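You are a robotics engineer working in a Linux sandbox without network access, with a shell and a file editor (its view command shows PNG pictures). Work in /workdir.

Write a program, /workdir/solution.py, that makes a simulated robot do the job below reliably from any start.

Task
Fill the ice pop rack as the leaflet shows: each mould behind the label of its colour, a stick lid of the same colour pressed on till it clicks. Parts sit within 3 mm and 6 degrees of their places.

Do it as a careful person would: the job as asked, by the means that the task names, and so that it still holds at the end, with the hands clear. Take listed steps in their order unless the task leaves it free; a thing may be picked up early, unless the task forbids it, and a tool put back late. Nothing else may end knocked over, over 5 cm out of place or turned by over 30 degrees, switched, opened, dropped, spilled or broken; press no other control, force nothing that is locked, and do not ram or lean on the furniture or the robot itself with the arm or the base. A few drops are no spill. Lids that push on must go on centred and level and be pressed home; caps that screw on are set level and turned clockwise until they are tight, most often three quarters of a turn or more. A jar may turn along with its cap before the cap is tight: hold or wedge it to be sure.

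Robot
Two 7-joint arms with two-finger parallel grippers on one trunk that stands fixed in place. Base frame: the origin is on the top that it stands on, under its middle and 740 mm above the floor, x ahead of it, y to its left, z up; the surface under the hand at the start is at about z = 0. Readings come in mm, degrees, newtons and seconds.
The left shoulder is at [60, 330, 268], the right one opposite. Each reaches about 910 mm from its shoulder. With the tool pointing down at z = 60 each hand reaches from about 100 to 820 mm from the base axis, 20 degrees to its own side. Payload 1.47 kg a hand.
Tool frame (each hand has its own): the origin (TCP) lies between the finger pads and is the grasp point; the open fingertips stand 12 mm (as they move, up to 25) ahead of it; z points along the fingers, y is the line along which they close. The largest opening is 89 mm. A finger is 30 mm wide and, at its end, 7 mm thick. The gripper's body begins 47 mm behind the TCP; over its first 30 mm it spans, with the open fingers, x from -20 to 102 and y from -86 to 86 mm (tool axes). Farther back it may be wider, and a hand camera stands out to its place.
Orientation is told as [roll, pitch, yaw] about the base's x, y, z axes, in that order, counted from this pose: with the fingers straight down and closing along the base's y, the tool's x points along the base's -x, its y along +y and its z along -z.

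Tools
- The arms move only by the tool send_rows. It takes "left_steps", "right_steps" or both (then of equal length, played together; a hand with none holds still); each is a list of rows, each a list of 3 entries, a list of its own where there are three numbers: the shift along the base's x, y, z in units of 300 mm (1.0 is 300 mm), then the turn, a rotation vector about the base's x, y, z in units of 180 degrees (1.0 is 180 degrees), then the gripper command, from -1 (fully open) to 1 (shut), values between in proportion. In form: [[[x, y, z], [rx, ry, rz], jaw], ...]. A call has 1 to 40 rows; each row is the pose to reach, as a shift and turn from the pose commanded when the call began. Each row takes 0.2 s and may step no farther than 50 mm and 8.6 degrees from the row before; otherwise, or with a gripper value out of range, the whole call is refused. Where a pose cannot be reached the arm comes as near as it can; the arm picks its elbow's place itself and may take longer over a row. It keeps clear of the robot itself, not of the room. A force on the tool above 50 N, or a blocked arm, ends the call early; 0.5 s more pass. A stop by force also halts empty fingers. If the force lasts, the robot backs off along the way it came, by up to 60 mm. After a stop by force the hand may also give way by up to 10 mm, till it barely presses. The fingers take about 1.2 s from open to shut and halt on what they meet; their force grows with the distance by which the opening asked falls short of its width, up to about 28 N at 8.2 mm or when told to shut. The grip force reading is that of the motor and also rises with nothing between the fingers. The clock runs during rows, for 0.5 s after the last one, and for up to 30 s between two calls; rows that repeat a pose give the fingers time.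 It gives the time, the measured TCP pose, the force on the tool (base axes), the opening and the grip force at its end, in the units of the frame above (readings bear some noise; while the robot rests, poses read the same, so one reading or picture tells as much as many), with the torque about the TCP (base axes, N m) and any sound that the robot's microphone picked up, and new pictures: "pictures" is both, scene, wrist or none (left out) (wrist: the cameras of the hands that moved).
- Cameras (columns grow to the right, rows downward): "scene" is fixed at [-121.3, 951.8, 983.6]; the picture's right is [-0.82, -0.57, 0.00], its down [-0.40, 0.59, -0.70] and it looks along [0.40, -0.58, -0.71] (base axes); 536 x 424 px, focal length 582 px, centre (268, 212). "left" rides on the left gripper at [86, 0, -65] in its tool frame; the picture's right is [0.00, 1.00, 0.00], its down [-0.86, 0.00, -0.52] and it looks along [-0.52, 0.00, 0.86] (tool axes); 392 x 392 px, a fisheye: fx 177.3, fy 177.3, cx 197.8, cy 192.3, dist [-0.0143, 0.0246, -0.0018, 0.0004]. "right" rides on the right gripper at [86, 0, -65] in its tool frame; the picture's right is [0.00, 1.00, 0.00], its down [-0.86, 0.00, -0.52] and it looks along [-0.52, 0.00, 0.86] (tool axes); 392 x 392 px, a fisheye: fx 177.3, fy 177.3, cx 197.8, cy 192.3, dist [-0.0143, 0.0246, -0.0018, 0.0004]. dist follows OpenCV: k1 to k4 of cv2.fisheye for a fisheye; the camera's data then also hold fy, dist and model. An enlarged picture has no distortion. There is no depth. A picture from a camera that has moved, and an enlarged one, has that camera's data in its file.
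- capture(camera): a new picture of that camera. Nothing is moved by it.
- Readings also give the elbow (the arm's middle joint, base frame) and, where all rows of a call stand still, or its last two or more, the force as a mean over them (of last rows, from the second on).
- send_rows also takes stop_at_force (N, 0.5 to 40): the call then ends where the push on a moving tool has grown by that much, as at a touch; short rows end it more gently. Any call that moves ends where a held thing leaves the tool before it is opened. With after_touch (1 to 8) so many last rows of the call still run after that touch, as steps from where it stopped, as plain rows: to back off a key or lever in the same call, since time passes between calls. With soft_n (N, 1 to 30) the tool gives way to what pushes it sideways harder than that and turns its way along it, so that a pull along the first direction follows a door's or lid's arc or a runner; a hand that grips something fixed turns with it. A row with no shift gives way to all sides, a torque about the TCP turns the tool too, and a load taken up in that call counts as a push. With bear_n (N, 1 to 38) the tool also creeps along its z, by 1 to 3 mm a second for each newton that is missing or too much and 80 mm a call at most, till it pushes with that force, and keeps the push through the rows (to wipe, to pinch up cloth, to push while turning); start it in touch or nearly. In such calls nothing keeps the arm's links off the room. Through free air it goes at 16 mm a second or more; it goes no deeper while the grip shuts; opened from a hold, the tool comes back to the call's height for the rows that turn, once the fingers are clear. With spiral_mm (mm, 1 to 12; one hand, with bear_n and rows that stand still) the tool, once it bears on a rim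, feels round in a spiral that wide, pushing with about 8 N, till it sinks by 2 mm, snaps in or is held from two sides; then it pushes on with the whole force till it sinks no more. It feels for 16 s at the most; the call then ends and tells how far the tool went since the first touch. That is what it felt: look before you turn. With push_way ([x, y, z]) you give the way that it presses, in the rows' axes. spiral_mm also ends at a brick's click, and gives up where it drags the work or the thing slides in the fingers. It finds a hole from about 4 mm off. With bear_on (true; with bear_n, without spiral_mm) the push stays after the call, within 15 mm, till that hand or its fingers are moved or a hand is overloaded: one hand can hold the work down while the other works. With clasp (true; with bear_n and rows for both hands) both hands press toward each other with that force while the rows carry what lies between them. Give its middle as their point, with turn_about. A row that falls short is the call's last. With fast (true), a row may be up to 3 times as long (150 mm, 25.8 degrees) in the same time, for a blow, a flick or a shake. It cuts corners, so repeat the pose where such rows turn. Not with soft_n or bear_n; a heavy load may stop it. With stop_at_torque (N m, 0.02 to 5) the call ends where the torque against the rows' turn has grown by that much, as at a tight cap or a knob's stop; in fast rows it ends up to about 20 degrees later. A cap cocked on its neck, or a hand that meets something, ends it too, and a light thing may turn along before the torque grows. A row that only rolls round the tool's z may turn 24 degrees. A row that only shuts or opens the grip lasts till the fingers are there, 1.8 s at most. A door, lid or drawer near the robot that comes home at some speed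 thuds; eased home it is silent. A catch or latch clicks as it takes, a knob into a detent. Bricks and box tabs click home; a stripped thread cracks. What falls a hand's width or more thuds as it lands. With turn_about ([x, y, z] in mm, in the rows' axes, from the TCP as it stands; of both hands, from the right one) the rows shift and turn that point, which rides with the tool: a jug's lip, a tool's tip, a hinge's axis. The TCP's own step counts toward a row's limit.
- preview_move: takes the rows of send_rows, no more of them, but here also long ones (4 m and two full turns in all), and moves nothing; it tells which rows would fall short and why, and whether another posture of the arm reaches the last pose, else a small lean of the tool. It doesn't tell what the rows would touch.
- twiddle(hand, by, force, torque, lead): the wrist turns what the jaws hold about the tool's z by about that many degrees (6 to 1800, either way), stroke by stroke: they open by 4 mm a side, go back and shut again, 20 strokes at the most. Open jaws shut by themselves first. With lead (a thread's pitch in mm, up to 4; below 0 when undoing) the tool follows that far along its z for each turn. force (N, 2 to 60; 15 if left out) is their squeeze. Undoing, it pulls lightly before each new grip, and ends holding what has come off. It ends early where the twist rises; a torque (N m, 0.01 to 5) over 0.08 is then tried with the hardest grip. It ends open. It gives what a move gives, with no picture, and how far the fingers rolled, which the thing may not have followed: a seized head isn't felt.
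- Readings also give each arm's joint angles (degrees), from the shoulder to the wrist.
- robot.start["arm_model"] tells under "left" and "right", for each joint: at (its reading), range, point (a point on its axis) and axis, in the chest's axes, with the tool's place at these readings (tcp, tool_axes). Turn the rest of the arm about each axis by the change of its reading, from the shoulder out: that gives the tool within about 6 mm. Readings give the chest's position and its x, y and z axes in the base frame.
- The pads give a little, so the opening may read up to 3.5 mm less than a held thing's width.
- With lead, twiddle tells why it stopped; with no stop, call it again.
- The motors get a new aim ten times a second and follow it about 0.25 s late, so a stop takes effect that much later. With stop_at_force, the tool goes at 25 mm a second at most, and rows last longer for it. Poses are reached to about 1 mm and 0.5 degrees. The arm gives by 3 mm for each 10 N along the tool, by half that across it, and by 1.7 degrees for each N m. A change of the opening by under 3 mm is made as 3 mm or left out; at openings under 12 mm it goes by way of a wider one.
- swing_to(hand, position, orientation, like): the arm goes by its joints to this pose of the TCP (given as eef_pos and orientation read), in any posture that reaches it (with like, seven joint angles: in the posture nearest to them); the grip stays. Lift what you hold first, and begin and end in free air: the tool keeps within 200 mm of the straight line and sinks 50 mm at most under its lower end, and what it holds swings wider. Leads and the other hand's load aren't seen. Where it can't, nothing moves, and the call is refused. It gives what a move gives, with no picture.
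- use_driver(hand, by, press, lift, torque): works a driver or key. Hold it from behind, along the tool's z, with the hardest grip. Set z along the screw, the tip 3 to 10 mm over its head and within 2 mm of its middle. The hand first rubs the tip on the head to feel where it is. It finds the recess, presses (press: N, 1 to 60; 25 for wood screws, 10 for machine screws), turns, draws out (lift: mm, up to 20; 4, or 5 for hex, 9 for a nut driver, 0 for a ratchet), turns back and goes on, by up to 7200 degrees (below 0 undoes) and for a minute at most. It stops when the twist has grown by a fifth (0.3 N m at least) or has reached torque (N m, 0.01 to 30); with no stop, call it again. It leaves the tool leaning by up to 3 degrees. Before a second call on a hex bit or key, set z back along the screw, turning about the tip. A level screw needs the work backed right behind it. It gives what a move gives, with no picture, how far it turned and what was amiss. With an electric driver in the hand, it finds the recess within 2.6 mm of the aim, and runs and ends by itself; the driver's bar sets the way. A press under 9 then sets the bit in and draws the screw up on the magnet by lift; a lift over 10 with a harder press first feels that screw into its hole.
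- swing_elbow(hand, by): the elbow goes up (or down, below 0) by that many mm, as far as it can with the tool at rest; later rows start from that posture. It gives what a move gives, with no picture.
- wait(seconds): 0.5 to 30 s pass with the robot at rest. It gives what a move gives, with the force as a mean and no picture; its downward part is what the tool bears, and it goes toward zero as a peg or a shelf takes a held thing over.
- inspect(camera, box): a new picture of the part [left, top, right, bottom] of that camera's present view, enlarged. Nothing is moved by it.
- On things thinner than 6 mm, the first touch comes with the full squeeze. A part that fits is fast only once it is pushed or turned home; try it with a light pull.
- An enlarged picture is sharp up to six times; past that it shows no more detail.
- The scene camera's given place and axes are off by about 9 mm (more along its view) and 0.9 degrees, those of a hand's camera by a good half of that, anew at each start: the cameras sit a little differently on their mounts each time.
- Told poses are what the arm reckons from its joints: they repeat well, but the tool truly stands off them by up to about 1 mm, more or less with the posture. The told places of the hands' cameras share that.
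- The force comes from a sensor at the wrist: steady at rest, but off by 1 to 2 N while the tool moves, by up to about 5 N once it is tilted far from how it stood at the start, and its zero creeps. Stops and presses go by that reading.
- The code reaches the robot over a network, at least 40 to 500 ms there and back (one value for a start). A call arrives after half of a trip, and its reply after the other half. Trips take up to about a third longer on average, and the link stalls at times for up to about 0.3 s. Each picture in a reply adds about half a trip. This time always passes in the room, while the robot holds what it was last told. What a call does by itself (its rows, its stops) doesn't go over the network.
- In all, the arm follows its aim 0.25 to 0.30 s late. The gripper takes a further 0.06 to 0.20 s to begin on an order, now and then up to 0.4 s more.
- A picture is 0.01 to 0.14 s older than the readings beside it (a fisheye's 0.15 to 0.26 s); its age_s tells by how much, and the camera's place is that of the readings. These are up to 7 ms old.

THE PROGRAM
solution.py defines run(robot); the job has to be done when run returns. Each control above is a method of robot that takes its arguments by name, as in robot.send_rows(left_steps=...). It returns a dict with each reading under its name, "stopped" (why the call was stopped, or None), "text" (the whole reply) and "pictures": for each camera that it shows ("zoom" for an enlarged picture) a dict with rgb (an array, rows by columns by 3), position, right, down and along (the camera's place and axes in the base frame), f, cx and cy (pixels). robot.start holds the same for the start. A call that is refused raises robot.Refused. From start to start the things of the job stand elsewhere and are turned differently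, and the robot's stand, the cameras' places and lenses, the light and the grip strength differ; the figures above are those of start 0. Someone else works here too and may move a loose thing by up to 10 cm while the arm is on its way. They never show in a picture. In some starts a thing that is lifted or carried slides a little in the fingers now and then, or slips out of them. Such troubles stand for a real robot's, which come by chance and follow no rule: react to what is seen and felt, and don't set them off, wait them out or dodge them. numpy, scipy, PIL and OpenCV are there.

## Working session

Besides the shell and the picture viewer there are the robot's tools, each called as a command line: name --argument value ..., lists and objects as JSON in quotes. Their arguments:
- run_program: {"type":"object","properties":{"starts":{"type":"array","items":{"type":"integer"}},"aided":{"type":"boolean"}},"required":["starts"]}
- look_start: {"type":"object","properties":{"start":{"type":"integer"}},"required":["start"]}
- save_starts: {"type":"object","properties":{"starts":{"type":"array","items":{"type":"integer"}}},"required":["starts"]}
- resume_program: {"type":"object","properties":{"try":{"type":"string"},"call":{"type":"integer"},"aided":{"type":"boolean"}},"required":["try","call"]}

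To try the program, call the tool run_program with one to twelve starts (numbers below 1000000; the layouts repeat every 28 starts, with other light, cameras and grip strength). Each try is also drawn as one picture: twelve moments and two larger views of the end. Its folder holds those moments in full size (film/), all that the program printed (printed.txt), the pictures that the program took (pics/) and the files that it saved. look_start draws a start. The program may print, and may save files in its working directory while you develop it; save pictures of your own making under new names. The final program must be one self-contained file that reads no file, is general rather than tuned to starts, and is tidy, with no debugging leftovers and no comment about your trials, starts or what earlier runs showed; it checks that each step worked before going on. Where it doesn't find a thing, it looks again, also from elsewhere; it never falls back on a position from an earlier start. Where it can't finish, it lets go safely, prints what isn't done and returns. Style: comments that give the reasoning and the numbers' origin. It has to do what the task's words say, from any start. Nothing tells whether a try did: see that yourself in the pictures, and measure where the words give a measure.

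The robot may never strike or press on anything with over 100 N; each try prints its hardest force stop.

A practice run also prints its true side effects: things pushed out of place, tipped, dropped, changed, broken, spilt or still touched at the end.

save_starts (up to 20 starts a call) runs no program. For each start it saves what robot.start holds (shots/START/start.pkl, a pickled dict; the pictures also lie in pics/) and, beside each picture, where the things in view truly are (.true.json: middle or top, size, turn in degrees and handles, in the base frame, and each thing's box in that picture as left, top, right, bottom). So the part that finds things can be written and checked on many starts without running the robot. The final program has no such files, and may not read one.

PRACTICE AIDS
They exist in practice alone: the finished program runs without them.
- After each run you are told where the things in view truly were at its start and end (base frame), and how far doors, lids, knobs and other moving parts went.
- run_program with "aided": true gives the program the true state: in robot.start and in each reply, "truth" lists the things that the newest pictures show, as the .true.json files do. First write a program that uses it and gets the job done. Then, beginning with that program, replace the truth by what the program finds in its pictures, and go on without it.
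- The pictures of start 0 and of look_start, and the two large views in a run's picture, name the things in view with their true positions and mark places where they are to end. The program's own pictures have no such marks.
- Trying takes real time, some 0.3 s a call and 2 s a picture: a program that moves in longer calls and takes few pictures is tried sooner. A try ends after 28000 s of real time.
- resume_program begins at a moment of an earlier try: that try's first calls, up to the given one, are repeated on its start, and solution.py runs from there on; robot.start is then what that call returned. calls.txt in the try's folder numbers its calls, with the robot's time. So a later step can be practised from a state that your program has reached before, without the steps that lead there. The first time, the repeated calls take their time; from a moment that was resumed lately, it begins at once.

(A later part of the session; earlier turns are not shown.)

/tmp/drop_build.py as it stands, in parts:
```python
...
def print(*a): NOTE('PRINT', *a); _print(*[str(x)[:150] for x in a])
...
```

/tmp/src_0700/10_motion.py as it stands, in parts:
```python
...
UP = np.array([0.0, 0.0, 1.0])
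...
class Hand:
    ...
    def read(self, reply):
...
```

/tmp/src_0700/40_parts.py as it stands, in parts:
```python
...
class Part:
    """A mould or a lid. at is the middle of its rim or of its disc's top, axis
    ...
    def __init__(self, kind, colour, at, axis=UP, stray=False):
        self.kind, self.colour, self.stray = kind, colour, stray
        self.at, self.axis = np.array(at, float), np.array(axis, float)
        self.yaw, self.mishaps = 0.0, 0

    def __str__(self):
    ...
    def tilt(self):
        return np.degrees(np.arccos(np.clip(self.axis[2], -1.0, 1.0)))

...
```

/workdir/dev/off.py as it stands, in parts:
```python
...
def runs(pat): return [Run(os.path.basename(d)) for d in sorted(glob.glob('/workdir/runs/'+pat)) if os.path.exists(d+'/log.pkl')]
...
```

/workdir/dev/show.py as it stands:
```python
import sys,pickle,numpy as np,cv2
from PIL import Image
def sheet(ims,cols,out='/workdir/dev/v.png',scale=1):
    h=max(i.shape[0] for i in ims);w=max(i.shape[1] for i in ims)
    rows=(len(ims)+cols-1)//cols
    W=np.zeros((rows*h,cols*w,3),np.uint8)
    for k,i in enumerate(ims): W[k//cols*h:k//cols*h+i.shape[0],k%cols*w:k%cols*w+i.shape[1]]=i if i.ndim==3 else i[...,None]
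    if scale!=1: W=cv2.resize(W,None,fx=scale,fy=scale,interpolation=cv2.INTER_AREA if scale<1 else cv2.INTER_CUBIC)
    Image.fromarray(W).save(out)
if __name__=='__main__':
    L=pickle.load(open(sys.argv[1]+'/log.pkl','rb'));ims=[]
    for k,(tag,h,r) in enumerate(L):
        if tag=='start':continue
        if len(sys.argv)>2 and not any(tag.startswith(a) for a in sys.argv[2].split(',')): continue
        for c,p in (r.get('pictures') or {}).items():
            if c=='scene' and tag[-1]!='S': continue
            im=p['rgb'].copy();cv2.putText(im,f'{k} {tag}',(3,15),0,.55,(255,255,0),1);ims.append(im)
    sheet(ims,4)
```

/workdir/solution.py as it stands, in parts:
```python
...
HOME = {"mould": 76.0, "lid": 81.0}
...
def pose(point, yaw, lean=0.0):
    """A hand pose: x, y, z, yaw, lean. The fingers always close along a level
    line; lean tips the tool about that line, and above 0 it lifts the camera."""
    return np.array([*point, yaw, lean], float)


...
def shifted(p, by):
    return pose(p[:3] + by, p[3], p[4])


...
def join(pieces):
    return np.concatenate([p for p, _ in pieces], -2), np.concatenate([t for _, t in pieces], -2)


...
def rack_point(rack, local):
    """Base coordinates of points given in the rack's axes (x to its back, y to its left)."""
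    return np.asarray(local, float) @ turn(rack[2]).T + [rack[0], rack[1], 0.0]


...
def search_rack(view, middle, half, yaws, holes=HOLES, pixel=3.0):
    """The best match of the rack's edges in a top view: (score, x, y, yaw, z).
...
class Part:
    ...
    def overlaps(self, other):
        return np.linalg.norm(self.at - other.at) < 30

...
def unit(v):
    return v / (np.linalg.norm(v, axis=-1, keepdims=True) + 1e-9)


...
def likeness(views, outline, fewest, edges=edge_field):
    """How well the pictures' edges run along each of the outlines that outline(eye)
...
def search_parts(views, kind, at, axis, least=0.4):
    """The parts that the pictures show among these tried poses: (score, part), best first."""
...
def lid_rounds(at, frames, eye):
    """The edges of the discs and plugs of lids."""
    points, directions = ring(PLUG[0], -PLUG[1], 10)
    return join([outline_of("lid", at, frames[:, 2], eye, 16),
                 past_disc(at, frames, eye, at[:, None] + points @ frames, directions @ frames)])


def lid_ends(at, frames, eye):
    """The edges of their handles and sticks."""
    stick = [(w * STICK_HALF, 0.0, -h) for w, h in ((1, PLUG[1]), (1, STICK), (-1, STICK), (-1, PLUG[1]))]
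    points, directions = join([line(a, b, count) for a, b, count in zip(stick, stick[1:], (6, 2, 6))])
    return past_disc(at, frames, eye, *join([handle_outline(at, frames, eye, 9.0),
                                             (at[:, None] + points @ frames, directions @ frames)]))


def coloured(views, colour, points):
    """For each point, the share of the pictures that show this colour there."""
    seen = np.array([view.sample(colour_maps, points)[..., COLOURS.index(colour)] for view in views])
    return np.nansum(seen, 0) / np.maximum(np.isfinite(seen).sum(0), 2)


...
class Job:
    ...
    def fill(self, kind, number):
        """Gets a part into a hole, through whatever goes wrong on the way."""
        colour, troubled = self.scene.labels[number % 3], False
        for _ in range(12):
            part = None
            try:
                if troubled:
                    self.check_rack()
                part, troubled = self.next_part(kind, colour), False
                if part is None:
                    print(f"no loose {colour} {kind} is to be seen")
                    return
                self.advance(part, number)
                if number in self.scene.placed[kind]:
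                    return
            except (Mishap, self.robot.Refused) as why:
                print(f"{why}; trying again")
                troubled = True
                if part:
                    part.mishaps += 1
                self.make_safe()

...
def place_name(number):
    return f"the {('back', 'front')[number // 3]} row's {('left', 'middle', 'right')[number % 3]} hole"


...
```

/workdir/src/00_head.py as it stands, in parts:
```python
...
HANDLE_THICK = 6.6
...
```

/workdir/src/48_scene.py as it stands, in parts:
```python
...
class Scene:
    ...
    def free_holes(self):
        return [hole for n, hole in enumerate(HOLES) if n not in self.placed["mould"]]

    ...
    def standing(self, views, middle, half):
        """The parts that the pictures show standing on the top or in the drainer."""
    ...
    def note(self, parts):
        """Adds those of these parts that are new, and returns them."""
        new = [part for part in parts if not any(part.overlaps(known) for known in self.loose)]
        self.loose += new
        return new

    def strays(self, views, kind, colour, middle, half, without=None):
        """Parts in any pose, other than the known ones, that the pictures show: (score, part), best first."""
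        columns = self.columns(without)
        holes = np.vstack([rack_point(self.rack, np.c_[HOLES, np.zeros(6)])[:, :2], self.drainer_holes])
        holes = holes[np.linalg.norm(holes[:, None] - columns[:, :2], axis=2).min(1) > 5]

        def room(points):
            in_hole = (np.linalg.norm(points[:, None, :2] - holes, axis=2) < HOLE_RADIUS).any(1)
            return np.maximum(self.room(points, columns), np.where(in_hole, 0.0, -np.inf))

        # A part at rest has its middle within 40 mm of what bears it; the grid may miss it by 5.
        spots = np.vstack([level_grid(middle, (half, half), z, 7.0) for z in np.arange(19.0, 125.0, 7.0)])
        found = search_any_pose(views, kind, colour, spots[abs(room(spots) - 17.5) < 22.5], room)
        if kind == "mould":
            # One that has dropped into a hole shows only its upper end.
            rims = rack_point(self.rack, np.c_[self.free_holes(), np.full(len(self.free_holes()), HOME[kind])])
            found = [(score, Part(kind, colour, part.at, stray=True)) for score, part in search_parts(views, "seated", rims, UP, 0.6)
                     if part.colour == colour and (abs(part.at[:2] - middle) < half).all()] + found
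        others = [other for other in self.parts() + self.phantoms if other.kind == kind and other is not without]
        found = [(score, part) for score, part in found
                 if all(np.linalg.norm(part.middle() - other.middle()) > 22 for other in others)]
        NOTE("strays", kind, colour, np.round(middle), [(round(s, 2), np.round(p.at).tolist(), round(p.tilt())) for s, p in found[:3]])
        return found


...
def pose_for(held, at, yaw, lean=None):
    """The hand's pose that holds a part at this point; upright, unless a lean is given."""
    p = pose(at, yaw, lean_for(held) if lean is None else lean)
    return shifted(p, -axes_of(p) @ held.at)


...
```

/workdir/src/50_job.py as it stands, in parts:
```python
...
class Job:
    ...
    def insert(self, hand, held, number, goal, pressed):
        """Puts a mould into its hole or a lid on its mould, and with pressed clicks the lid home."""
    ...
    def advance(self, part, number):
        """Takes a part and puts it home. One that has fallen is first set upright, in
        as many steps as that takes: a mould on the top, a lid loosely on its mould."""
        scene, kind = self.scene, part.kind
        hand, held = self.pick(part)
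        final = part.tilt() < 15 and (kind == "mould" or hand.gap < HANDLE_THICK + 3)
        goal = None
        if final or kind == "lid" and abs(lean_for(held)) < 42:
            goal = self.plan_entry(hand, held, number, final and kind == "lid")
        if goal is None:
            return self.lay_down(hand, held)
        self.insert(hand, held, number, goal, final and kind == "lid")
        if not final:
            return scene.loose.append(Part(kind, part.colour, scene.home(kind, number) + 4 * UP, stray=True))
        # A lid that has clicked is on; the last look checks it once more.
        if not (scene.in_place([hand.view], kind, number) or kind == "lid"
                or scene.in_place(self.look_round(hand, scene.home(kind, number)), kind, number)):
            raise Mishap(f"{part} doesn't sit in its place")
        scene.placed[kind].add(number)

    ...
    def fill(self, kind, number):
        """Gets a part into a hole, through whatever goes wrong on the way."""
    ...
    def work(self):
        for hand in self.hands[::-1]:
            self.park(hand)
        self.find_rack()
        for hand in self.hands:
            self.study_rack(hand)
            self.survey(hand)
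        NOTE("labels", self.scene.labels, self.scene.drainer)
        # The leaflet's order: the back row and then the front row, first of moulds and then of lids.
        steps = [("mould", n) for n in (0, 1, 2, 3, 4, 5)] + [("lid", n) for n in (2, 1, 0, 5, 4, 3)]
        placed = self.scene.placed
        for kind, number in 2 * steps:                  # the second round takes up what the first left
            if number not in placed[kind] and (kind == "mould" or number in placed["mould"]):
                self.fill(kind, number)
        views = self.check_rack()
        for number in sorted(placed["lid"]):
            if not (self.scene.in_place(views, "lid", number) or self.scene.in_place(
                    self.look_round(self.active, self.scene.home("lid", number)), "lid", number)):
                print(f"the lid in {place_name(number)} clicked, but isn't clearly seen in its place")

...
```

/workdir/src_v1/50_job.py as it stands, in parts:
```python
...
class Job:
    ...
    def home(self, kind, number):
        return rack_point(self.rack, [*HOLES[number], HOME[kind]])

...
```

```bash
cd /workdir/dev && cat > /tmp/q.py <<'E'
import sys; sys.path.insert(0,'/workdir/dev')
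from off import *
for R in runs('025_start83'):
    for i,(n,k,r,st) in enumerate(R.log):
        if 240<=i<=250:
            for t in r.get('truth',[]):
                c=np.array(t['centre'])
                p=r.get('left_eef_pos')
                if p and np.linalg.norm(c[:2]-p[:2])<45 and 'mould' in t['name']: print(i,n,t['name'],np.round(c,1),t['tilt'],t['yaw'], p, r.get('left_orientation'), r.get('left_finger_gap'), r.get('left_wrist_force'), r.get('left_wrist_torque'))
E
OMP_NUM_THREADS=1 timeout 200 python3 /tmp/q.py; grep -n "^#2[3-5][0-9] " ../runs/025_start83/notes.txt; grep -n "^#2[89][0-9] \|^#30[0-9] " ../runs/023_start65/notes.txt
```

```text
240 send_rows purple ice pop mould [272.  99. 125.] 0 -106.0 [272.3, 97.3, 164.3] [-1.1, -9.9, 90.4] 40.8 [0.0, -0.2, -0.1] [0.03, -0.01, 0.0]
241 send_rows purple ice pop mould [271.  99.  93.] 1 -107.0 [271.2, 96.9, 132.3] [-1.0, -10.7, 90.0] 40.8 [0.1, -0.2, -0.4] [0.04, 0.02, 0.0]
242 send_rows purple ice pop mould [271.  98.  93.] 1 -107.0 [271.3, 95.3, 132.3] [-1.0, -10.7, 90.0] 40.8 [0.2, -0.5, -0.2] [0.08, 0.02, 0.01]
243 send_rows purple ice pop mould [271.  85.  97.] 12 -105.0 [272.0, 96.3, 91.6] [-1.0, -11.3, 90.6] 38.4 [0.1, -0.4, -0.3] [0.06, 0.0, 0.01]
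244 send_rows purple ice pop mould [270.  84.  85.] 12 -105.0 [270.9, 95.4, 80.3] [-1.0, -11.3, 90.1] 38.4 [-0.3, 0.2, 0.3] [0.03, -0.03, -0.01]
245 send_rows purple ice pop mould [272. 114.  68.] 48 -112.0 [271.8, 96.3, 80.1] [-1.0, -11.3, 90.1] 60.5 [-0.1, -0.2, -0.3] [0.03, -0.02, 0.0]
246 send_rows purple ice pop mould [272. 114.  68.] 48 -112.0 [270.4, 87.8, 149.7] [-1.0, -11.3, 90.1] 60.5 [0.2, -0.5, -0.3] [0.08, 0.02, 0.01]
248 send_rows purple ice pop mould [272. 114.  68.] 48 -112.0 [271.8, 99.1, 189.7] [-1.1, 0.1, 32.5] 60.5 [0.2, -0.3, 0.0] [0.05, 0.02, 0.0]
250 send_rows purple ice pop mould [272. 114.  68.] 48 -112.0 [271.8, 99.1, 189.7] [-0.9, 0.1, 132.3] 60.5 [-0.1, -0.5, 0.0] [0.08, -0.03, 0.0]
106:#233   seen mould purple [245.  295.7  67. ] 0.88 0.93 0.25
107:#234 grasp the purple mould [245.4 294.7  72.7 111.7 -10. ]
108:#237 gap 41.1
109:#240 rack [310.5, 99.0, 0.3] [0.78]
110:#240 held [2. 0. 0.] 0.86 0.98 [-1.4  0.9  6.4] [-0.19  0.   -0.98]
111:#241 rack [310.4, 98.9, 0.2] [0.65]
112:#241 held [2.  1.5 0. ] 0.84 0.98 [-1.6  0.9  6.5] [-0.19 -0.   -0.98]
113:#244    t=607.8 ['_move', 'insert'] stopped in row 11 (left hand): the force on the tool changed by as muc 
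114:#244 touch -1.8 [-0.3  0.2  0.3] 38.4
115:#246 in place mould 4 1 nothing
116:#252 in place mould 4 3 nothing
117:#252 PRINT the purple mould doesn't sit in its place; trying again
145:#280 grasp the purple mould [351.1 319.2  72.1  89.3   0. ]
146:#283 gap 41.3
147:#286 rack [309.9, 99.7, -0.0] [0.75]
148:#286 held [-1.5  0. ] 0.76 0.95 [-0.2  0.2  3.8] [-0.02  0.   -1.  ]
149:#287 rack [309.8, 99.5, -0.1] [0.7]
150:#287 held [0. 0.] 0.81 0.88 [-1.  -0.3  4.9] [-0.02  0.   -1.  ]
151:#290 touch -5.8 [ 0.1  0.  -0.1] 37.4
152:#292 in place mould 4 1 purple 0.86 0.7 [-0. -1. -0.]
153:#295   seen mould orange [289.9 432.4  67. ] 0.91 0.82 0.25
154:#296 grasp the orange mould [289.9 432.4  73.1  86.6   0. ]
155:#299 gap 41.7
156:#302 rack [309.8, 100.4, 0.0] [0.77]
157:#302 held [-1.5  0. ] 0.84 1.0 [-0.5  0.   5.6] [-0.02  0.   -1.  ]
158:#303 rack [310.1, 99.9, -0.2] [0.72]
159:#303 held [0. 0.] 0.89 0.99 [-1.3  0.1  6.1] [-0.02  0.   -1.  ]
160:#304 rack [310.2, 99.8, -0.2] [0.71]
161:#304 held [0. 0.] 0.9 0.99 [-1.6  0.1  6.4] [-0.02  0.   -1.  ]
162:#307    t=789.3 ['insert', 'advance'] stopped in row 9 (left hand): the force on the tool changed by as much 
163:#307 touch 0.6 [ 0.1 -0.2  0.1] 41.7
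164:#309 in place mould 5 1 orange 0.89 0.88 [-0.  -1.3 -0. ]
```

```bash
cd /workdir && cp -r src /tmp/src_1000 && python3 - <<'E'
import re
def sub(f,a,b):
    s=open(f).read(); assert s.count(a)==1,(f,a,s.count(a)); open(f,'w').write(s.replace(a,b))
J='src/50_job.py'
sub(J,'''        steps = [("mould", n) for n in (0, 1, 2, 3, 4, 5)] + [("lid", n) for n in (2, 1, 0, 5, 4, 3)]
        placed = self.scene.placed
        for kind, number in 2 * steps:                  # the second round takes up what the first left
            if number not in placed[kind] and (kind == "mould" or number in placed["mould"]):
                self.fill(kind, number)
''','''        placed = self.scene.placed
        for kind, numbers in (("mould", (0, 1, 2, 3, 4, 5)), ("lid", (2, 1, 0, 5, 4, 3))):
            for number in 2 * numbers:                  # the second round takes up what the first left
                if number not in placed[kind] and (kind == "mould" or number in placed["mould"]):
                    self.fill(kind, number)
''')
sub(J,'''        final = part.tilt() < 15 and (kind == "mould" or hand.gap < HANDLE_THICK + 3)
''','''        final = part.tilt() < 15
        if kind == "lid":
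            # A tilted lid swings as the fingers close and would press its mould askew,
            # so it is given up to three chances to settle level on the rim.
            final = final and hand.gap < HANDLE_THICK + 3 and (part.tilt() == 0 or part.seatings >= 3)
''')
sub(J,'''            return scene.loose.append(Part(kind, part.colour, scene.home(kind, number) + 4 * UP, stray=True))
''','''            seated = Part(kind, part.colour, scene.home(kind, number) + 4 * UP, stray=True)
            seated.seatings = part.seatings + 1
            return scene.loose.append(seated)
''')
sub('src/40_parts.py','''        self.yaw, self.mishaps = 0.0, 0
''','''        self.yaw, self.mishaps, self.seatings = 0.0, 0, 0
''')
E
cat src/*.py | grep -v '^ *NOTE(' | awk 'length>120{print length": "$0}'
```

```text
121:     return np.dstack([(abs(red) < 0.11) & (abs(blue) < 0.15), (red > 0.1) & (blue > 0.17), (red > 0.25) & (blue < -0.3)])
123:         rounds, ends = (likeness(views, lambda eye: piece(at, frames, eye), 14, edges) for piece in (lid_rounds, lid_ends))
122:     return score * np.minimum(1.0, coloured(views, colour, at[:, None] + heights[:, None] * axis[:, None]).mean(1) + 0.15)
123:         return [part for score, part in rated if all(score >= other or not part.overlaps(rival) for other, rival in rated)]
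133:             found = [(score, Part(kind, colour, part.at, stray=True)) for score, part in search_parts(views, "seated", rims, UP, 0.6)
132:                 options.append((cost + abs(lean) + 2 * np.degrees(askew) + 2 * (18 - reach) + abs(height) / 2, pose(at, yaw, lean)))
123:     tried = np.array(list(itertools.product(np.arange(-10.0, 11.0, 2.0) if sideways else [0.0], np.arange(-6.0, 25.0, 1.5),
126:     return Part(part.kind, part.colour, (part.at - tool.tcp) @ tool.axes * [1, 0, 1], unit(part.axis @ tool.axes * [1, 0, 1]))
121:                 score, *rack, _ = search_rack(view, (320, 0), (200, 400), np.arange(-45, 46, 3), self.scene.free_holes())
127:             if any((part.kind, part.colour) == (kind, colour) for part in scene.note(scene.standing(views, spot, (200, 200)))):
125:             part.mishaps // 3, not part.stray, min(abs(np.linalg.norm(part.at[:2] - h.shoulder) - 330) for h in self.hands)))
124:         options = [(abs(t - 90) / 5, pose_for(held, self.scene.home(held.kind, number), self.scene.rack[2] + t * hand.side))
129:                 options.append((cost + 2 * rest + 12 * abs(wanted - lean) + abs(lean) / 2 + 3 * higher, shifted(p, higher * UP)))
131:         missing = [f"the {kind} in {place_name(n)}" for kind, done in self.scene.placed.items() for n in range(6) if n not in done]
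127:         print("not done: " + ", ".join(missing) if missing else "all done: six moulds are in place with their lids clicked on")
```

```bash
cd /workdir && python3 - <<'E'
import glob
def sub(a,b):
    n=0
    for f in glob.glob('src/*.py'):
        s=open(f).read()
        if a in s:
            n+=s.count(a); open(f,'w').write(s.replace(a,b))
    assert n==1,(a,n)
sub('''    return np.dstack([(abs(red) < 0.11) & (abs(blue) < 0.15), (red > 0.1) & (blue > 0.17), (red > 0.25) & (blue < -0.3)])
''','''    return np.dstack([(abs(red) < 0.11) & (abs(blue) < 0.15),
                      (red > 0.1) & (blue > 0.17),
                      (red > 0.25) & (blue < -0.3)])
''')
sub('''        rounds, ends = (likeness(views, lambda eye: piece(at, frames, eye), 14, edges) for piece in (lid_rounds, lid_ends))
''','''        rounds = likeness(views, lambda eye: lid_rounds(at, frames, eye), 14, edges)
        ends = likeness(views, lambda eye: lid_ends(at, frames, eye), 14, edges)
''')
sub('''    return score * np.minimum(1.0, coloured(views, colour, at[:, None] + heights[:, None] * axis[:, None]).mean(1) + 0.15)
''','''    share = coloured(views, colour, at[:, None] + heights[:, None] * axis[:, None]).mean(1)
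    return score * np.minimum(1.0, share + 0.15)
''')
sub('''        return [part for score, part in rated if all(score >= other or not part.overlaps(rival) for other, rival in rated)]
''','''        return [part for score, part in rated
                if all(score >= other or not part.overlaps(rival) for other, rival in rated)]
''')
sub('''            rims = rack_point(self.rack, np.c_[self.free_holes(), np.full(len(self.free_holes()), HOME[kind])])
            found = [(score, Part(kind, colour, part.at, stray=True)) for score, part in search_parts(views, "seated", rims, UP, 0.6)
''','''            rims = rack_point(self.rack, np.c_[self.free_holes(), np.full(len(self.free_holes()), HOME[kind])])
            found = [(score, Part(kind, colour, part.at, stray=True))
                     for score, part in search_parts(views, "seated", rims, UP, 0.6)
''')
sub('''                options.append((cost + abs(lean) + 2 * np.degrees(askew) + 2 * (18 - reach) + abs(height) / 2, pose(at, yaw, lean)))
''','''                awkward = abs(lean) + 2 * np.degrees(askew) + 2 * (18 - reach) + abs(height) / 2
                options.append((cost + awkward, pose(at, yaw, lean)))
''')
sub('''    tried = np.array(list(itertools.product(np.arange(-10.0, 11.0, 2.0) if sideways else [0.0], np.arange(-6.0, 25.0, 1.5),
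''','''    tried = np.array(list(itertools.product(np.arange(-10.0, 11.0, 2.0) if sideways else [0.0],
                                            np.arange(-6.0, 25.0, 1.5),
''')
sub('''    return Part(part.kind, part.colour, (part.at - tool.tcp) @ tool.axes * [1, 0, 1], unit(part.axis @ tool.axes * [1, 0, 1]))
''','''    centred = tool.axes * [1, 0, 1]
    return Part(part.kind, part.colour, (part.at - tool.tcp) @ centred, unit(part.axis @ centred))
''')
sub('''                score, *rack, _ = search_rack(view, (320, 0), (200, 400), np.arange(-45, 46, 3), self.scene.free_holes())
''','''                score, *rack, _ = search_rack(view, (320, 0), (200, 400), np.arange(-45, 46, 3),
                                              self.scene.free_holes())
''')
sub('''            if any((part.kind, part.colour) == (kind, colour) for part in scene.note(scene.standing(views, spot, (200, 200)))):
''','''            new = scene.note(scene.standing(views, spot, (200, 200)))
            if any((part.kind, part.colour) == (kind, colour) for part in new):
''')
sub('''            part.mishaps // 3, not part.stray, min(abs(np.linalg.norm(part.at[:2] - h.shoulder) - 330) for h in self.hands)))
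''','''            part.mishaps // 3, not part.stray,
            min(abs(np.linalg.norm(part.at[:2] - hand.shoulder) - 330) for hand in self.hands)))
''')
sub('''        options = [(abs(t - 90) / 5, pose_for(held, self.scene.home(held.kind, number), self.scene.rack[2] + t * hand.side))
                   for t in turns]
''','''        home = self.scene.home(held.kind, number)
        options = [(abs(t - 90) / 5, pose_for(held, home, self.scene.rack[2] + t * hand.side)) for t in turns]
''')
sub('''                options.append((cost + 2 * rest + 12 * abs(wanted - lean) + abs(lean) / 2 + 3 * higher, shifted(p, higher * UP)))
''','''                awkward = 2 * rest + 12 * abs(wanted - lean) + abs(lean) / 2 + 3 * higher
                options.append((cost + awkward, shifted(p, higher * UP)))
''')
sub('''        missing = [f"the {kind} in {place_name(n)}" for kind, done in self.scene.placed.items() for n in range(6) if n not in done]
        print("not done: " + ", ".join(missing) if missing else "all done: six moulds are in place with their lids clicked on")
''','''        missing = [f"the {kind} in {place_name(n)}"
                   for kind, done in self.scene.placed.items() for n in range(6) if n not in done]
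        if missing:
            print("not done: " + ", ".join(missing))
        else:
            print("all done: six moulds are in place with their lids clicked on")
''')
sub('''        for _ in range(12):
            part = None
''','''        for _ in range(14):
            part = None
''')
E
cat src/*.py | grep -v '^ *NOTE(' | awk 'length>120{print length": "$0}'; (cat src/*.py dev/hook.py dev/drop.py; echo; echo 'NM, NL = 1, 3') > solution.py; python3 -m py_compile solution.py; python3 -m pyflakes solution.py 2>/dev/null | head; grep -n '_, ' src/48_scene.py | head
```

```text
85:        for _, part in search_parts(views, body, level_grid(home[:2], (4, 4), home[2], 2.0), UP, 0.3)[:1]:
87:            NOTE("in place", kind, number, len(views), part.colour, round(_, 2), round(share, 2), np.round(part.at - home, 1))
191:                x, _, z = ((disc - part.at - height * part.axis) @ axes).T
```

run_program --starts '[84,85,86,87,88,89]' --aided true

```text
start 84: the program ran to its end; ended at 5970 s after 1910 calls; force stops 0; side effects: none; picture: runs/026_start84/film.png
truly, at the start (base frame, mm): white ice pop mould middle [446.0, 453.0, 34.0], turned -86.0 degrees; white ice pop mould middle [170.0, 384.0, 34.0], turned -80.0 degrees; purple ice pop mould middle [296.0, 327.0, 34.0], turned -2.0 degrees; purple ice pop mould middle [431.0, 372.0, 34.0], turned -82.0 degrees; orange ice pop mould middle [286.0, 421.0, 34.0], turned -53.0 degrees; orange ice pop mould middle [361.0, 467.0, 34.0], turned -97.0 degrees; white stick lid middle [388.0, -238.0, 51.0], turned -65.0 degrees; white stick lid middle [400.0, -89.0, 51.0], turned -65.0 degrees; purple stick lid middle [456.0, -206.0, 51.0], turned -65.0 degrees; purple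 stick lid middle [360.0, -180.0, 51.0], turned -65.0 degrees; orange stick lid middle [332.0, -121.0, 51.0], turned -65.0 degrees; orange stick lid middle [428.0, -147.0, 51.0], turned -65.0 degrees; stick drainer middle [394.0, -164.0, 27.0], turned -65.0 degrees; leaflet middle [575.0, 186.0, 133.0], turned -91.0 degrees; ice pop rack middle [310.0, 150.0, 25.0], turned -90.0 degrees
truly, at the end (base frame, mm): white ice pop mould middle [271.0, 228.0, 43.0], turned 164.0 degrees; purple ice pop mould middle [271.0, 151.0, 43.0], turned -9.0 degrees; purple ice pop mould middle [348.0, 151.0, 43.0], turned -85.0 degrees; orange ice pop mould middle [349.0, 72.0, 43.0], turned -53.0 degrees; orange ice pop mould middle [409.0, 221.0, 19.0], turned 163.0 degrees; white stick lid middle [349.0, 229.0, 74.0], turned -90.0 degrees; white stick lid middle [271.0, 228.0, 74.0], turned -90.0 degrees; purple stick lid middle [271.0, 151.0, 74.0], turned 90.0 degrees; purple stick lid middle [348.0, 151.0, 74.0], turned -88.0 degrees; orange stick lid middle [349.0, 72.0, 74.0], turned -90.0 degrees; orange stick lid middle [427.0, -148.0, 51.0], turned -65.0 degrees; stick drainer middle [393.0, -164.0, 27.0], turned -65.0 degrees; ice pop rack middle [310.0, 150.0, 25.0], turned -90.0 degrees
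thing left the tool; trying again
there is no way to take the orange mould; trying again
there is no way to take the orange mould; trying again
there is no way to take the orange mould; trying again
there is no way to take the orange mould; trying again
there is no way to take the orange mould; trying again
there is no way to take the orange mould; trying again
there is no way to take the orange mould; trying again
there is no way to take the orange mould; trying again
there is no way to take the orange mould; trying again
there is no way to take the orange mould; trying again
there is no way to take the orange mould; trying again
there is no way to take the orange mould; trying again
there is no way to take the orange mould; trying again
there is no way to take the orange mould; trying again
there is no way to take the orange mould; trying again
there is no way to take the orange mould; trying again
there is no way to take the orange mould; trying again
there is no way to take the orange mould; trying again
there is no way to take the orange mould; trying again
there is no way to take the orange mould; trying again
there is no way to take the orange mould; trying again
there is no way to take the orange mould; trying again
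there is no way to take the orange mould; trying again
there is no way to take the orange mould; trying again
there is no way to take the orange mould; trying again
there is no way to take the orange mould; trying again
there is no way to take the orange mould; trying again
there is no way to take the orange mould; trying again
there is no way to take the orange mould; trying again
there is no way to take the orange mould; trying again
there is no way to take the orange mould; trying again
the right hand stopped: INJECTED the held thing left the tool; trying again
the right hand stopped: INJECTED the held thing left the tool; trying again
the right hand stopped: INJECTED the held thing left the tool; trying again
there is no way to take the purple lid; trying again
there is no way to take the purple lid; trying again
there is no way to take the purple lid; trying again
there is no way to take the purple lid; trying again
there is no way to take the purple lid; trying again
there is no way to take the purple lid; trying again
there is no way to take the purple lid; trying again
the fingers are 0.0 mm apart and don't hold the purple lid; trying again
not done: the mould in the front row's right hole, the lid in the front row's right hole

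start 85: the program ran to its end; ended at 3380 s after 1180 calls; force stops 0; side effects: none; picture: runs/026_start85/film.png
truly, at the start (base frame, mm): white ice pop mould middle [441.0, 277.0, 34.0], turned 164.0 degrees; white ice pop mould middle [170.0, 291.0, 34.0], turned -44.0 degrees; purple ice pop mould middle [305.0, 191.0, 34.0], turned -111.0 degrees; purple ice pop mould middle [412.0, 164.0, 34.0], turned 91.0 degrees; orange ice pop mould middle [246.0, 289.0, 34.0], turned -75.0 degrees; orange ice pop mould middle [316.0, 285.0, 34.0], turned -95.0 degrees; white stick lid middle [291.0, -366.0, 51.0], turned -88.0 degrees; white stick lid middle [360.0, -233.0, 51.0], turned -88.0 degrees; purple stick lid middle [366.0, -363.0, 51.0], turned -88.0 degrees; purple stick lid middle [288.0, -301.0, 51.0], turned -88.0 degrees; orange stick lid middle [286.0, -236.0, 51.0], turned -88.0 degrees; orange stick lid middle [363.0, -298.0, 51.0], turned -88.0 degrees; stick drainer middle [326.0, -300.0, 27.0], turned -88.0 degrees; ice pop rack middle [310.0, 0.0, 25.0], turned -90.0 degrees; leaflet middle [567.0, -10.0, 133.0], turned -94.0 degrees
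truly, at the end (base frame, mm): white ice pop mould middle [349.0, 79.0, 43.0], turned 166.0 degrees; white ice pop mould middle [271.0, 78.0, 43.0], turned -80.0 degrees; purple ice pop mould middle [349.0, 0.0, 43.0], turned -108.0 degrees; purple ice pop mould middle [271.0, 1.0, 43.0], turned 99.0 degrees; orange ice pop mould middle [348.0, -78.0, 43.0], turned -140.0 degrees; orange ice pop mould middle [270.0, -78.0, 43.0], turned -95.0 degrees; white stick lid middle [349.0, 79.0, 74.0], turned -90.0 degrees; white stick lid middle [271.0, 78.0, 74.0], turned -90.0 degrees; purple stick lid middle [349.0, 0.0, 74.0], turned -92.0 degrees; purple stick lid middle [271.0, 1.0, 74.0], turned -90.0 degrees; orange stick lid middle [270.0, -78.0, 74.0], turned -86.0 degrees; orange stick lid middle [348.0, -78.0, 74.0], turned 90.0 degrees; stick drainer middle [325.0, -299.0, 27.0], turned -88.0 degrees
the left hand stopped: INJECTED the held thing left the tool; trying again
there is no way to take the orange mould; trying again
there is no way to take the orange mould; trying again
there is no way to take the orange mould; trying again
the right hand stopped: INJECTED the held thing left the tool; trying again
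the right hand stopped: stopped in row 9 (right hand): the force on the tool changed by as much as was asked; the commanded pose now lies on the row's
the fingers are 20.0 mm apart and don't hold the orange lid; trying again
the right hand stopped: INJECTED the held thing left the tool; trying again
there is no way to take the white lid; trying again
there is no way to take the white lid; trying again
there is no way to take the white lid; trying again
the right hand stopped: INJECTED the held thing left the tool; trying again
the white lid doesn't go home; trying again
all done: six moulds are in place with their lids clicked on

start 86: the program ran to its end; ended at 3839 s after 1440 calls; force stops 0; side effects: none; picture: runs/026_start86/film.png
truly, at the start (base frame, mm): white ice pop mould middle [424.0, 280.0, 34.0], turned -107.0 degrees; white ice pop mould middle [217.0, 347.0, 34.0], turned -6.0 degrees; purple ice pop mould middle [279.0, 186.0, 34.0], turned -86.0 degrees; purple ice pop mould middle [361.0, 170.0, 34.0], turned -112.0 degrees; orange ice pop mould middle [189.0, 236.0, 34.0], turned -54.0 degrees; orange ice pop mould middle [288.0, 384.0, 34.0], turned -120.0 degrees; white stick lid middle [243.0, -313.0, 51.0], turned -93.0 degrees; white stick lid middle [323.0, -187.0, 51.0], turned -93.0 degrees; purple stick lid middle [318.0, -317.0, 51.0], turned -93.0 degrees; purple stick lid middle [246.0, -249.0, 51.0], turned -93.0 degrees; orange stick lid middle [249.0, -184.0, 51.0], turned -93.0 degrees; orange stick lid middle [321.0, -252.0, 51.0], turned -93.0 degrees; stick drainer middle [283.0, -250.0, 27.0], turned -93.0 degrees; ice pop rack middle [310.0, 0.0, 25.0], turned -90.0 degrees; leaflet middle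 [673.0, 8.0, 133.0], turned -100.0 degrees
truly, at the end (base frame, mm): white ice pop mould middle [349.0, 79.0, 43.0], turned -107.0 degrees; white ice pop mould middle [272.0, 78.0, 43.0], turned -78.0 degrees; purple ice pop mould middle [272.0, 0.0, 43.0], turned -102.0 degrees; purple ice pop mould middle [348.0, 0.0, 43.0], turned -102.0 degrees; orange ice pop mould middle [271.0, -78.0, 43.0], turned -69.0 degrees; orange ice pop mould middle [349.0, -78.0, 43.0], turned -23.0 degrees; white stick lid middle [272.0, 78.0, 74.0], turned 89.0 degrees; white stick lid middle [349.0, 79.0, 74.0], turned -90.0 degrees; purple stick lid middle [348.0, 0.0, 74.0], turned -90.0 degrees; purple stick lid middle [178.0, -307.0, 24.0], turned -135.0 degrees; orange stick lid middle [271.0, -78.0, 74.0], turned -91.0 degrees; orange stick lid middle [349.0, -78.0, 74.0], turned -90.0 degrees; stick drainer middle [282.0, -251.0, 27.0], turned -92.0 degrees
the left hand stopped: INJECTED the held thing left the tool; trying again
the right hand stopped: INJECTED the held thing left the tool; trying again
the right hand stopped: INJECTED the held thing left the tool; trying again
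the left hand can't look at [ 178. -312.]; trying again
the left hand can't look at [ 177. -312.]; trying again
the left hand can't look at [ 178. -312.]; trying again
the left hand can't look at [ 177. -311.]; trying again
the left hand can't look at [ 177. -311.]; trying again
the left hand can't look at [ 177. -311.]; trying again
the left hand can't look at [ 178. -312.]; trying again
the left hand can't look at [ 176. -312.]; trying again
the left hand can't look at [ 177. -311.]; trying again
the left hand can't look at [ 177. -312.]; trying again
the left hand can't look at [ 177. -312.]; trying again
the left hand can't look at [ 177. -312.]; trying again
the left hand can't look at [ 177. -312.]; trying again
the right hand stopped: INJECTED the held thing left the tool; trying again
the left hand can't look at [ 178. -312.]; trying again
the left hand can't look at [ 177. -312.]; trying again
the left hand can't look at [ 176. -313.]; trying again
the left hand can't look at [ 177. -312.]; trying again
the left hand can't look at [ 178. -311.]; trying again
the left hand can't look at [ 178. -312.]; trying again
the left hand can't look at [ 178. -312.]; trying again
the left hand can't look at [ 177. -312.]; trying again
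the left hand can't look at [ 177. -311.]; trying again
the left hand can't look at [ 178. -311.]; trying again
the left hand can't look at [ 177. -311.]; trying again
the left hand can't look at [ 178. -311.]; trying again
the left hand can't look at [ 176. -311.]; trying again
the left hand can't look at [ 178. -312.]; trying again
not done: the lid in the front row's middle hole

start 87: the program ran to its end; ended at 2503 s after 859 calls; force stops 0; side effects: none; picture: runs/026_start87/film.png
truly, at the start (base frame, mm): white ice pop mould middle [490.0, 369.0, 34.0], turned -125.0 degrees; white ice pop mould middle [175.0, 395.0, 34.0], turned -122.0 degrees; purple ice pop mould middle [171.0, 240.0, 34.0], turned -125.0 degrees; purple ice pop mould middle [443.0, 235.0, 34.0], turned -102.0 degrees; orange ice pop mould middle [390.0, 305.0, 34.0], turned -84.0 degrees; orange ice pop mould middle [300.0, 478.0, 34.0], turned -144.0 degrees; white stick lid middle [162.0, -208.0, 51.0], turned -101.0 degrees; white stick lid middle [261.0, -95.0, 51.0], turned -101.0 degrees; purple stick lid middle [235.0, -222.0, 51.0], turned -101.0 degrees; purple stick lid middle [174.0, -144.0, 51.0], turned -101.0 degrees; orange stick lid middle [187.0, -80.0, 51.0], turned -101.0 degrees; orange stick lid middle [248.0, -159.0, 51.0], turned -101.0 degrees; stick drainer middle [211.0, -151.0, 27.0], turned -101.0 degrees; ice pop rack middle [310.0, 100.0, 25.0], turned -90.0 degrees; leaflet middle [696.0, 89.0, 133.0], turned -88.0 degrees
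truly, at the end (base frame, mm): white ice pop mould middle [349.0, 178.0, 43.0], turned -119.0 degrees; white ice pop mould middle [271.0, 179.0, 43.0], turned 142.0 degrees; purple ice pop mould middle [270.0, 101.0, 43.0], turned 177.0 degrees; purple ice pop mould middle [349.0, 100.0, 43.0], turned 29.0 degrees; orange ice pop mould middle [349.0, 22.0, 43.0], turned -92.0 degrees; orange ice pop mould middle [270.0, 22.0, 43.0], turned -141.0 degrees; white stick lid middle [271.0, 179.0, 74.0], turned -91.0 degrees; white stick lid middle [349.0, 178.0, 74.0], turned -90.0 degrees; purple stick lid middle [270.0, 101.0, 74.0], turned -90.0 degrees; purple stick lid middle [349.0, 100.0, 74.0], turned -90.0 degrees; orange stick lid middle [349.0, 22.0, 74.0], turned -90.0 degrees; orange stick lid middle [270.0, 22.0, 74.0], turned -90.0 degrees; stick drainer middle [212.0, -146.0, 27.0], turned -100.0 degrees
the left hand stopped: INJECTED the held thing left the tool; trying again
the right hand stopped: INJECTED the held thing left the tool; trying again
the right hand stopped: INJECTED the held thing left the tool; trying again
the right hand stopped: INJECTED the held thing left the tool; trying again
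all done: six moulds are in place with their lids clicked on

start 88: the program ran to its end; ended at 5107 s after 1591 calls; force stops 0; side effects: none; picture: runs/026_start88/film.png
truly, at the start (base frame, mm): white ice pop mould middle [412.0, 366.0, 34.0], turned -86.0 degrees; white ice pop mould middle [215.0, 355.0, 34.0], turned -3.0 degrees; purple ice pop mould middle [287.0, 265.0, 34.0], turned -81.0 degrees; purple ice pop mould middle [412.0, 285.0, 34.0], turned -52.0 degrees; orange ice pop mould middle [301.0, 334.0, 34.0], turned -87.0 degrees; orange ice pop mould middle [415.0, 470.0, 34.0], turned -123.0 degrees; white stick lid middle [194.0, -271.0, 51.0], turned -86.0 degrees; white stick lid middle [258.0, -135.0, 51.0], turned -86.0 degrees; purple stick lid middle [268.0, -265.0, 51.0], turned -86.0 degrees; purple stick lid middle [189.0, -206.0, 51.0], turned -86.0 degrees; orange stick lid middle [184.0, -141.0, 51.0], turned -86.0 degrees; orange stick lid middle [263.0, -200.0, 51.0], turned -86.0 degrees; leaflet middle [612.0, 23.0, 133.0], turned -88.0 degrees; stick drainer middle [226.0, -203.0, 27.0], turned -86.0 degrees; ice pop rack middle [310.0, 100.0, 25.0], turned -90.0 degrees
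truly, at the end (base frame, mm): white ice pop mould middle [348.0, 179.0, 43.0], turned -97.0 degrees; white ice pop mould middle [270.0, 179.0, 43.0], turned -69.0 degrees; purple ice pop mould middle [271.0, 100.0, 43.0], turned -85.0 degrees; purple ice pop mould middle [348.0, 100.0, 43.0], turned -46.0 degrees; orange ice pop mould middle [270.0, 23.0, 43.0], turned -87.0 degrees; orange ice pop mould middle [349.0, 22.0, 43.0], turned -134.0 degrees; white stick lid middle [270.0, 179.0, 74.0], turned -90.0 degrees; white stick lid middle [348.0, 179.0, 74.0], turned -90.0 degrees; purple stick lid middle [303.0, 74.0, 70.0], turned -26.0 degrees; purple stick lid middle [348.0, 100.0, 74.0], turned -90.0 degrees; orange stick lid middle [270.0, 23.0, 74.0], turned -90.0 degrees; orange stick lid middle [349.0, 22.0, 74.0], turned -90.0 degrees; stick drainer middle [227.0, -198.0, 27.0], turned -83.0 degrees
the left hand stopped: INJECTED the held thing left the tool; trying again
the right hand stopped: INJECTED the held thing left the tool; trying again
there is no way to take the purple lid; trying again
there is no way to take the purple lid; trying again
there is no way to take the purple lid; trying again
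the right hand stopped: INJECTED the held thing left the tool; trying again
the right hand stopped: INJECTED the held thing left the tool; trying again
there is no way to take the purple lid; trying again
there is no way to take the purple lid; trying again
there is no way to take the purple lid; trying again
there is no way to take the purple lid; trying again
there is no way to take the purple lid; trying again
there is no way to take the purple lid; trying again
there is no way to take the purple lid; trying again
there is no way to take the purple lid; trying again
there is no way to take the purple lid; trying again
there is no way to take the purple lid; trying again
there is no way to take the purple lid; trying again
there is no way to take the purple lid; trying again
there is no way to take the purple lid; trying again
there is no way to take the purple lid; trying again
the right hand stopped: fell short; trying again
there is no way to take the purple lid; trying again
there is no way to take the purple lid; trying again
there is no way to take the purple lid; trying again
there is no way to take the purple lid; trying again
there is no way to take the purple lid; trying again
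there is no way to take the purple lid; trying again
there is no way to take the purple lid; trying again
there is no way to take the purple lid; trying again
there is no way to take the purple lid; trying again
there is no way to take the purple lid; trying again
there is no way to take the purple lid; trying again
there is no way to take the purple lid; trying again
there is no way to take the purple lid; trying again
there is no way to take the purple lid; trying again
not done: the lid in the front row's middle hole

start 89: the program ran to its end; ended at 2825 s after 959 calls; force stops 0; side effects: none; picture: runs/026_start89/film.png
truly, at the start (base frame, mm): white ice pop mould middle [395.0, 251.0, 34.0], turned -102.0 degrees; white ice pop mould middle [244.0, 308.0, 34.0], turned 143.0 degrees; purple ice pop mould middle [200.0, 147.0, 34.0], turned -97.0 degrees; purple ice pop mould middle [341.0, 116.0, 34.0], turned -69.0 degrees; orange ice pop mould middle [222.0, 220.0, 34.0], turned -106.0 degrees; orange ice pop mould middle [305.0, 213.0, 34.0], turned -71.0 degrees; white stick lid middle [261.0, -387.0, 51.0], turned -112.0 degrees; white stick lid middle [380.0, -295.0, 51.0], turned -112.0 degrees; purple stick lid middle [331.0, -415.0, 51.0], turned -112.0 degrees; purple stick lid middle [286.0, -327.0, 51.0], turned -112.0 degrees; orange stick lid middle [310.0, -267.0, 51.0], turned -112.0 degrees; orange stick lid middle [355.0, -355.0, 51.0], turned -112.0 degrees; leaflet middle [549.0, -61.0, 133.0], turned -92.0 degrees; ice pop rack middle [260.0, -50.0, 25.0], turned -90.0 degrees; stick drainer middle [321.0, -341.0, 27.0], turned -112.0 degrees
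truly, at the end (base frame, mm): white ice pop mould middle [299.0, 29.0, 43.0], turned -141.0 degrees; white ice pop mould middle [221.0, 29.0, 43.0], turned 108.0 degrees; purple ice pop mould middle [222.0, -51.0, 43.0], turned -93.0 degrees; purple ice pop mould middle [299.0, -49.0, 43.0], turned -78.0 degrees; orange ice pop mould middle [221.0, -127.0, 43.0], turned -140.0 degrees; orange ice pop mould middle [298.0, -129.0, 43.0], turned -66.0 degrees; white stick lid middle [221.0, 29.0, 74.0], turned -90.0 degrees; white stick lid middle [299.0, 29.0, 74.0], turned -90.0 degrees; purple stick lid middle [299.0, -49.0, 74.0], turned -92.0 degrees; purple stick lid middle [222.0, -51.0, 74.0], turned -86.0 degrees; orange stick lid middle [221.0, -127.0, 74.0], turned -90.0 degrees; orange stick lid middle [298.0, -129.0, 74.0], turned -89.0 degrees; stick drainer middle [320.0, -341.0, 27.0], turned -112.0 degrees
the left hand stopped: INJECTED the held thing left the tool; trying again
the right hand stopped: INJECTED the held thing left the tool; trying again
the right hand stopped: INJECTED the held thing left the tool; trying again
the right hand stopped: INJECTED the held thing left the tool; trying again
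there is no way to take the white lid; trying again
there is no way to take the white lid; trying again
all done: six moulds are in place with their lids clicked on
```

```bash
cd /workdir; cat dev/lastpics.py; for s in 84 86 88; do echo == $s; grep "measured\|grasp\|lay" runs/026_start$s/notes.txt | awk '{$1="";print}' | uniq | tail -60 | cut -c1-110 | grep -i "measured" | sort | uniq -c | sort -rn | head -5; done; python3 - <<'E'
from PIL import Image
ims=[Image.open(f'/workdir/runs/026_start{s}/film.png') for s in (84,86,88)]
print([i.size for i in ims])
E
ls runs/026_start84/film
```

```text
import sys,glob,cv2,numpy as np
ims=[]
for d in sorted(glob.glob('/workdir/runs/'+sys.argv[1])):
    f=sorted(glob.glob(d+'/pics/*.png'))[-2];im=cv2.imread(f)[70:290,86:306].copy();cv2.putText(im,d.split('start')[-1],(3,16),0,0.6,(0,255,255),2);ims.append(im)
ims+=[np.zeros_like(ims[0])]*(-len(ims)%min(6,len(ims)))
cv2.imwrite('/workdir/dev/v.png',np.vstack([np.hstack(ims[i:i+6]) for i in range(0,len(ims),6)]))
== 84
      1  measured the white lid [508.1 12.2 30.1] [-0.06 -0.2 -0.98] 0.34
      1  measured the white lid [382.5 402.7 21.8] [-0.59 0.73 0.35] 0.67
      1  measured the white lid [348.9 228.4 83.4] [-0. 0. 1.] 0.58
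      1  measured the white lid [348.8 229.5 83.5] [0. 0. 1.] 0.56
      1  measured the white lid [348.3 233.2 89.1] [-0.25 0.96 -0.12] 0.47
== 86
      1  measured the white lid [349.4 78.6 83.1] [-0. 0. 1.] 0.55
      1  measured the white lid [348.8 78.1 82.9] [-0. 0. 1.] 0.54
      1  measured the white lid [271.2 78.6 83.7] [ 0. -0. 1.] 0.56
      1  measured the white lid [270.8 78.2 83.5] [ 0. -0. 1.] 0.56
      1  measured the white lid [270.1 78.1 83.5] [ 0. -0. 1.] 0.55
== 88
      1  measured the white lid [270.5 177. 84.1] [-0. 0. 1.] 0.56
      1  measured the white lid [270.4 177.8 84.3] [0. 0. 1.] 0.59
      1  measured the white lid [270.1 178.7 82.6] [-0. 0. 1.] 0.6
      1  measured the purple lid [296.7 73.8 70.5] [-0.94 -0.07 0.34] 0.56
      1  measured the purple lid [296.7 73.7 74. ] [-0.95 -0.09 0.29] 0.49
[(1280, 1000), (1280, 1000), (1280, 1000)]
00_0s.png
01_112s.png
02_224s.png
03_554s.png
04_957s.png
05_1466s.png
06_2012s.png
07_2758s.png
08_3429s.png
09_4254s.png
10_4968s.png
11_5970s.png
```

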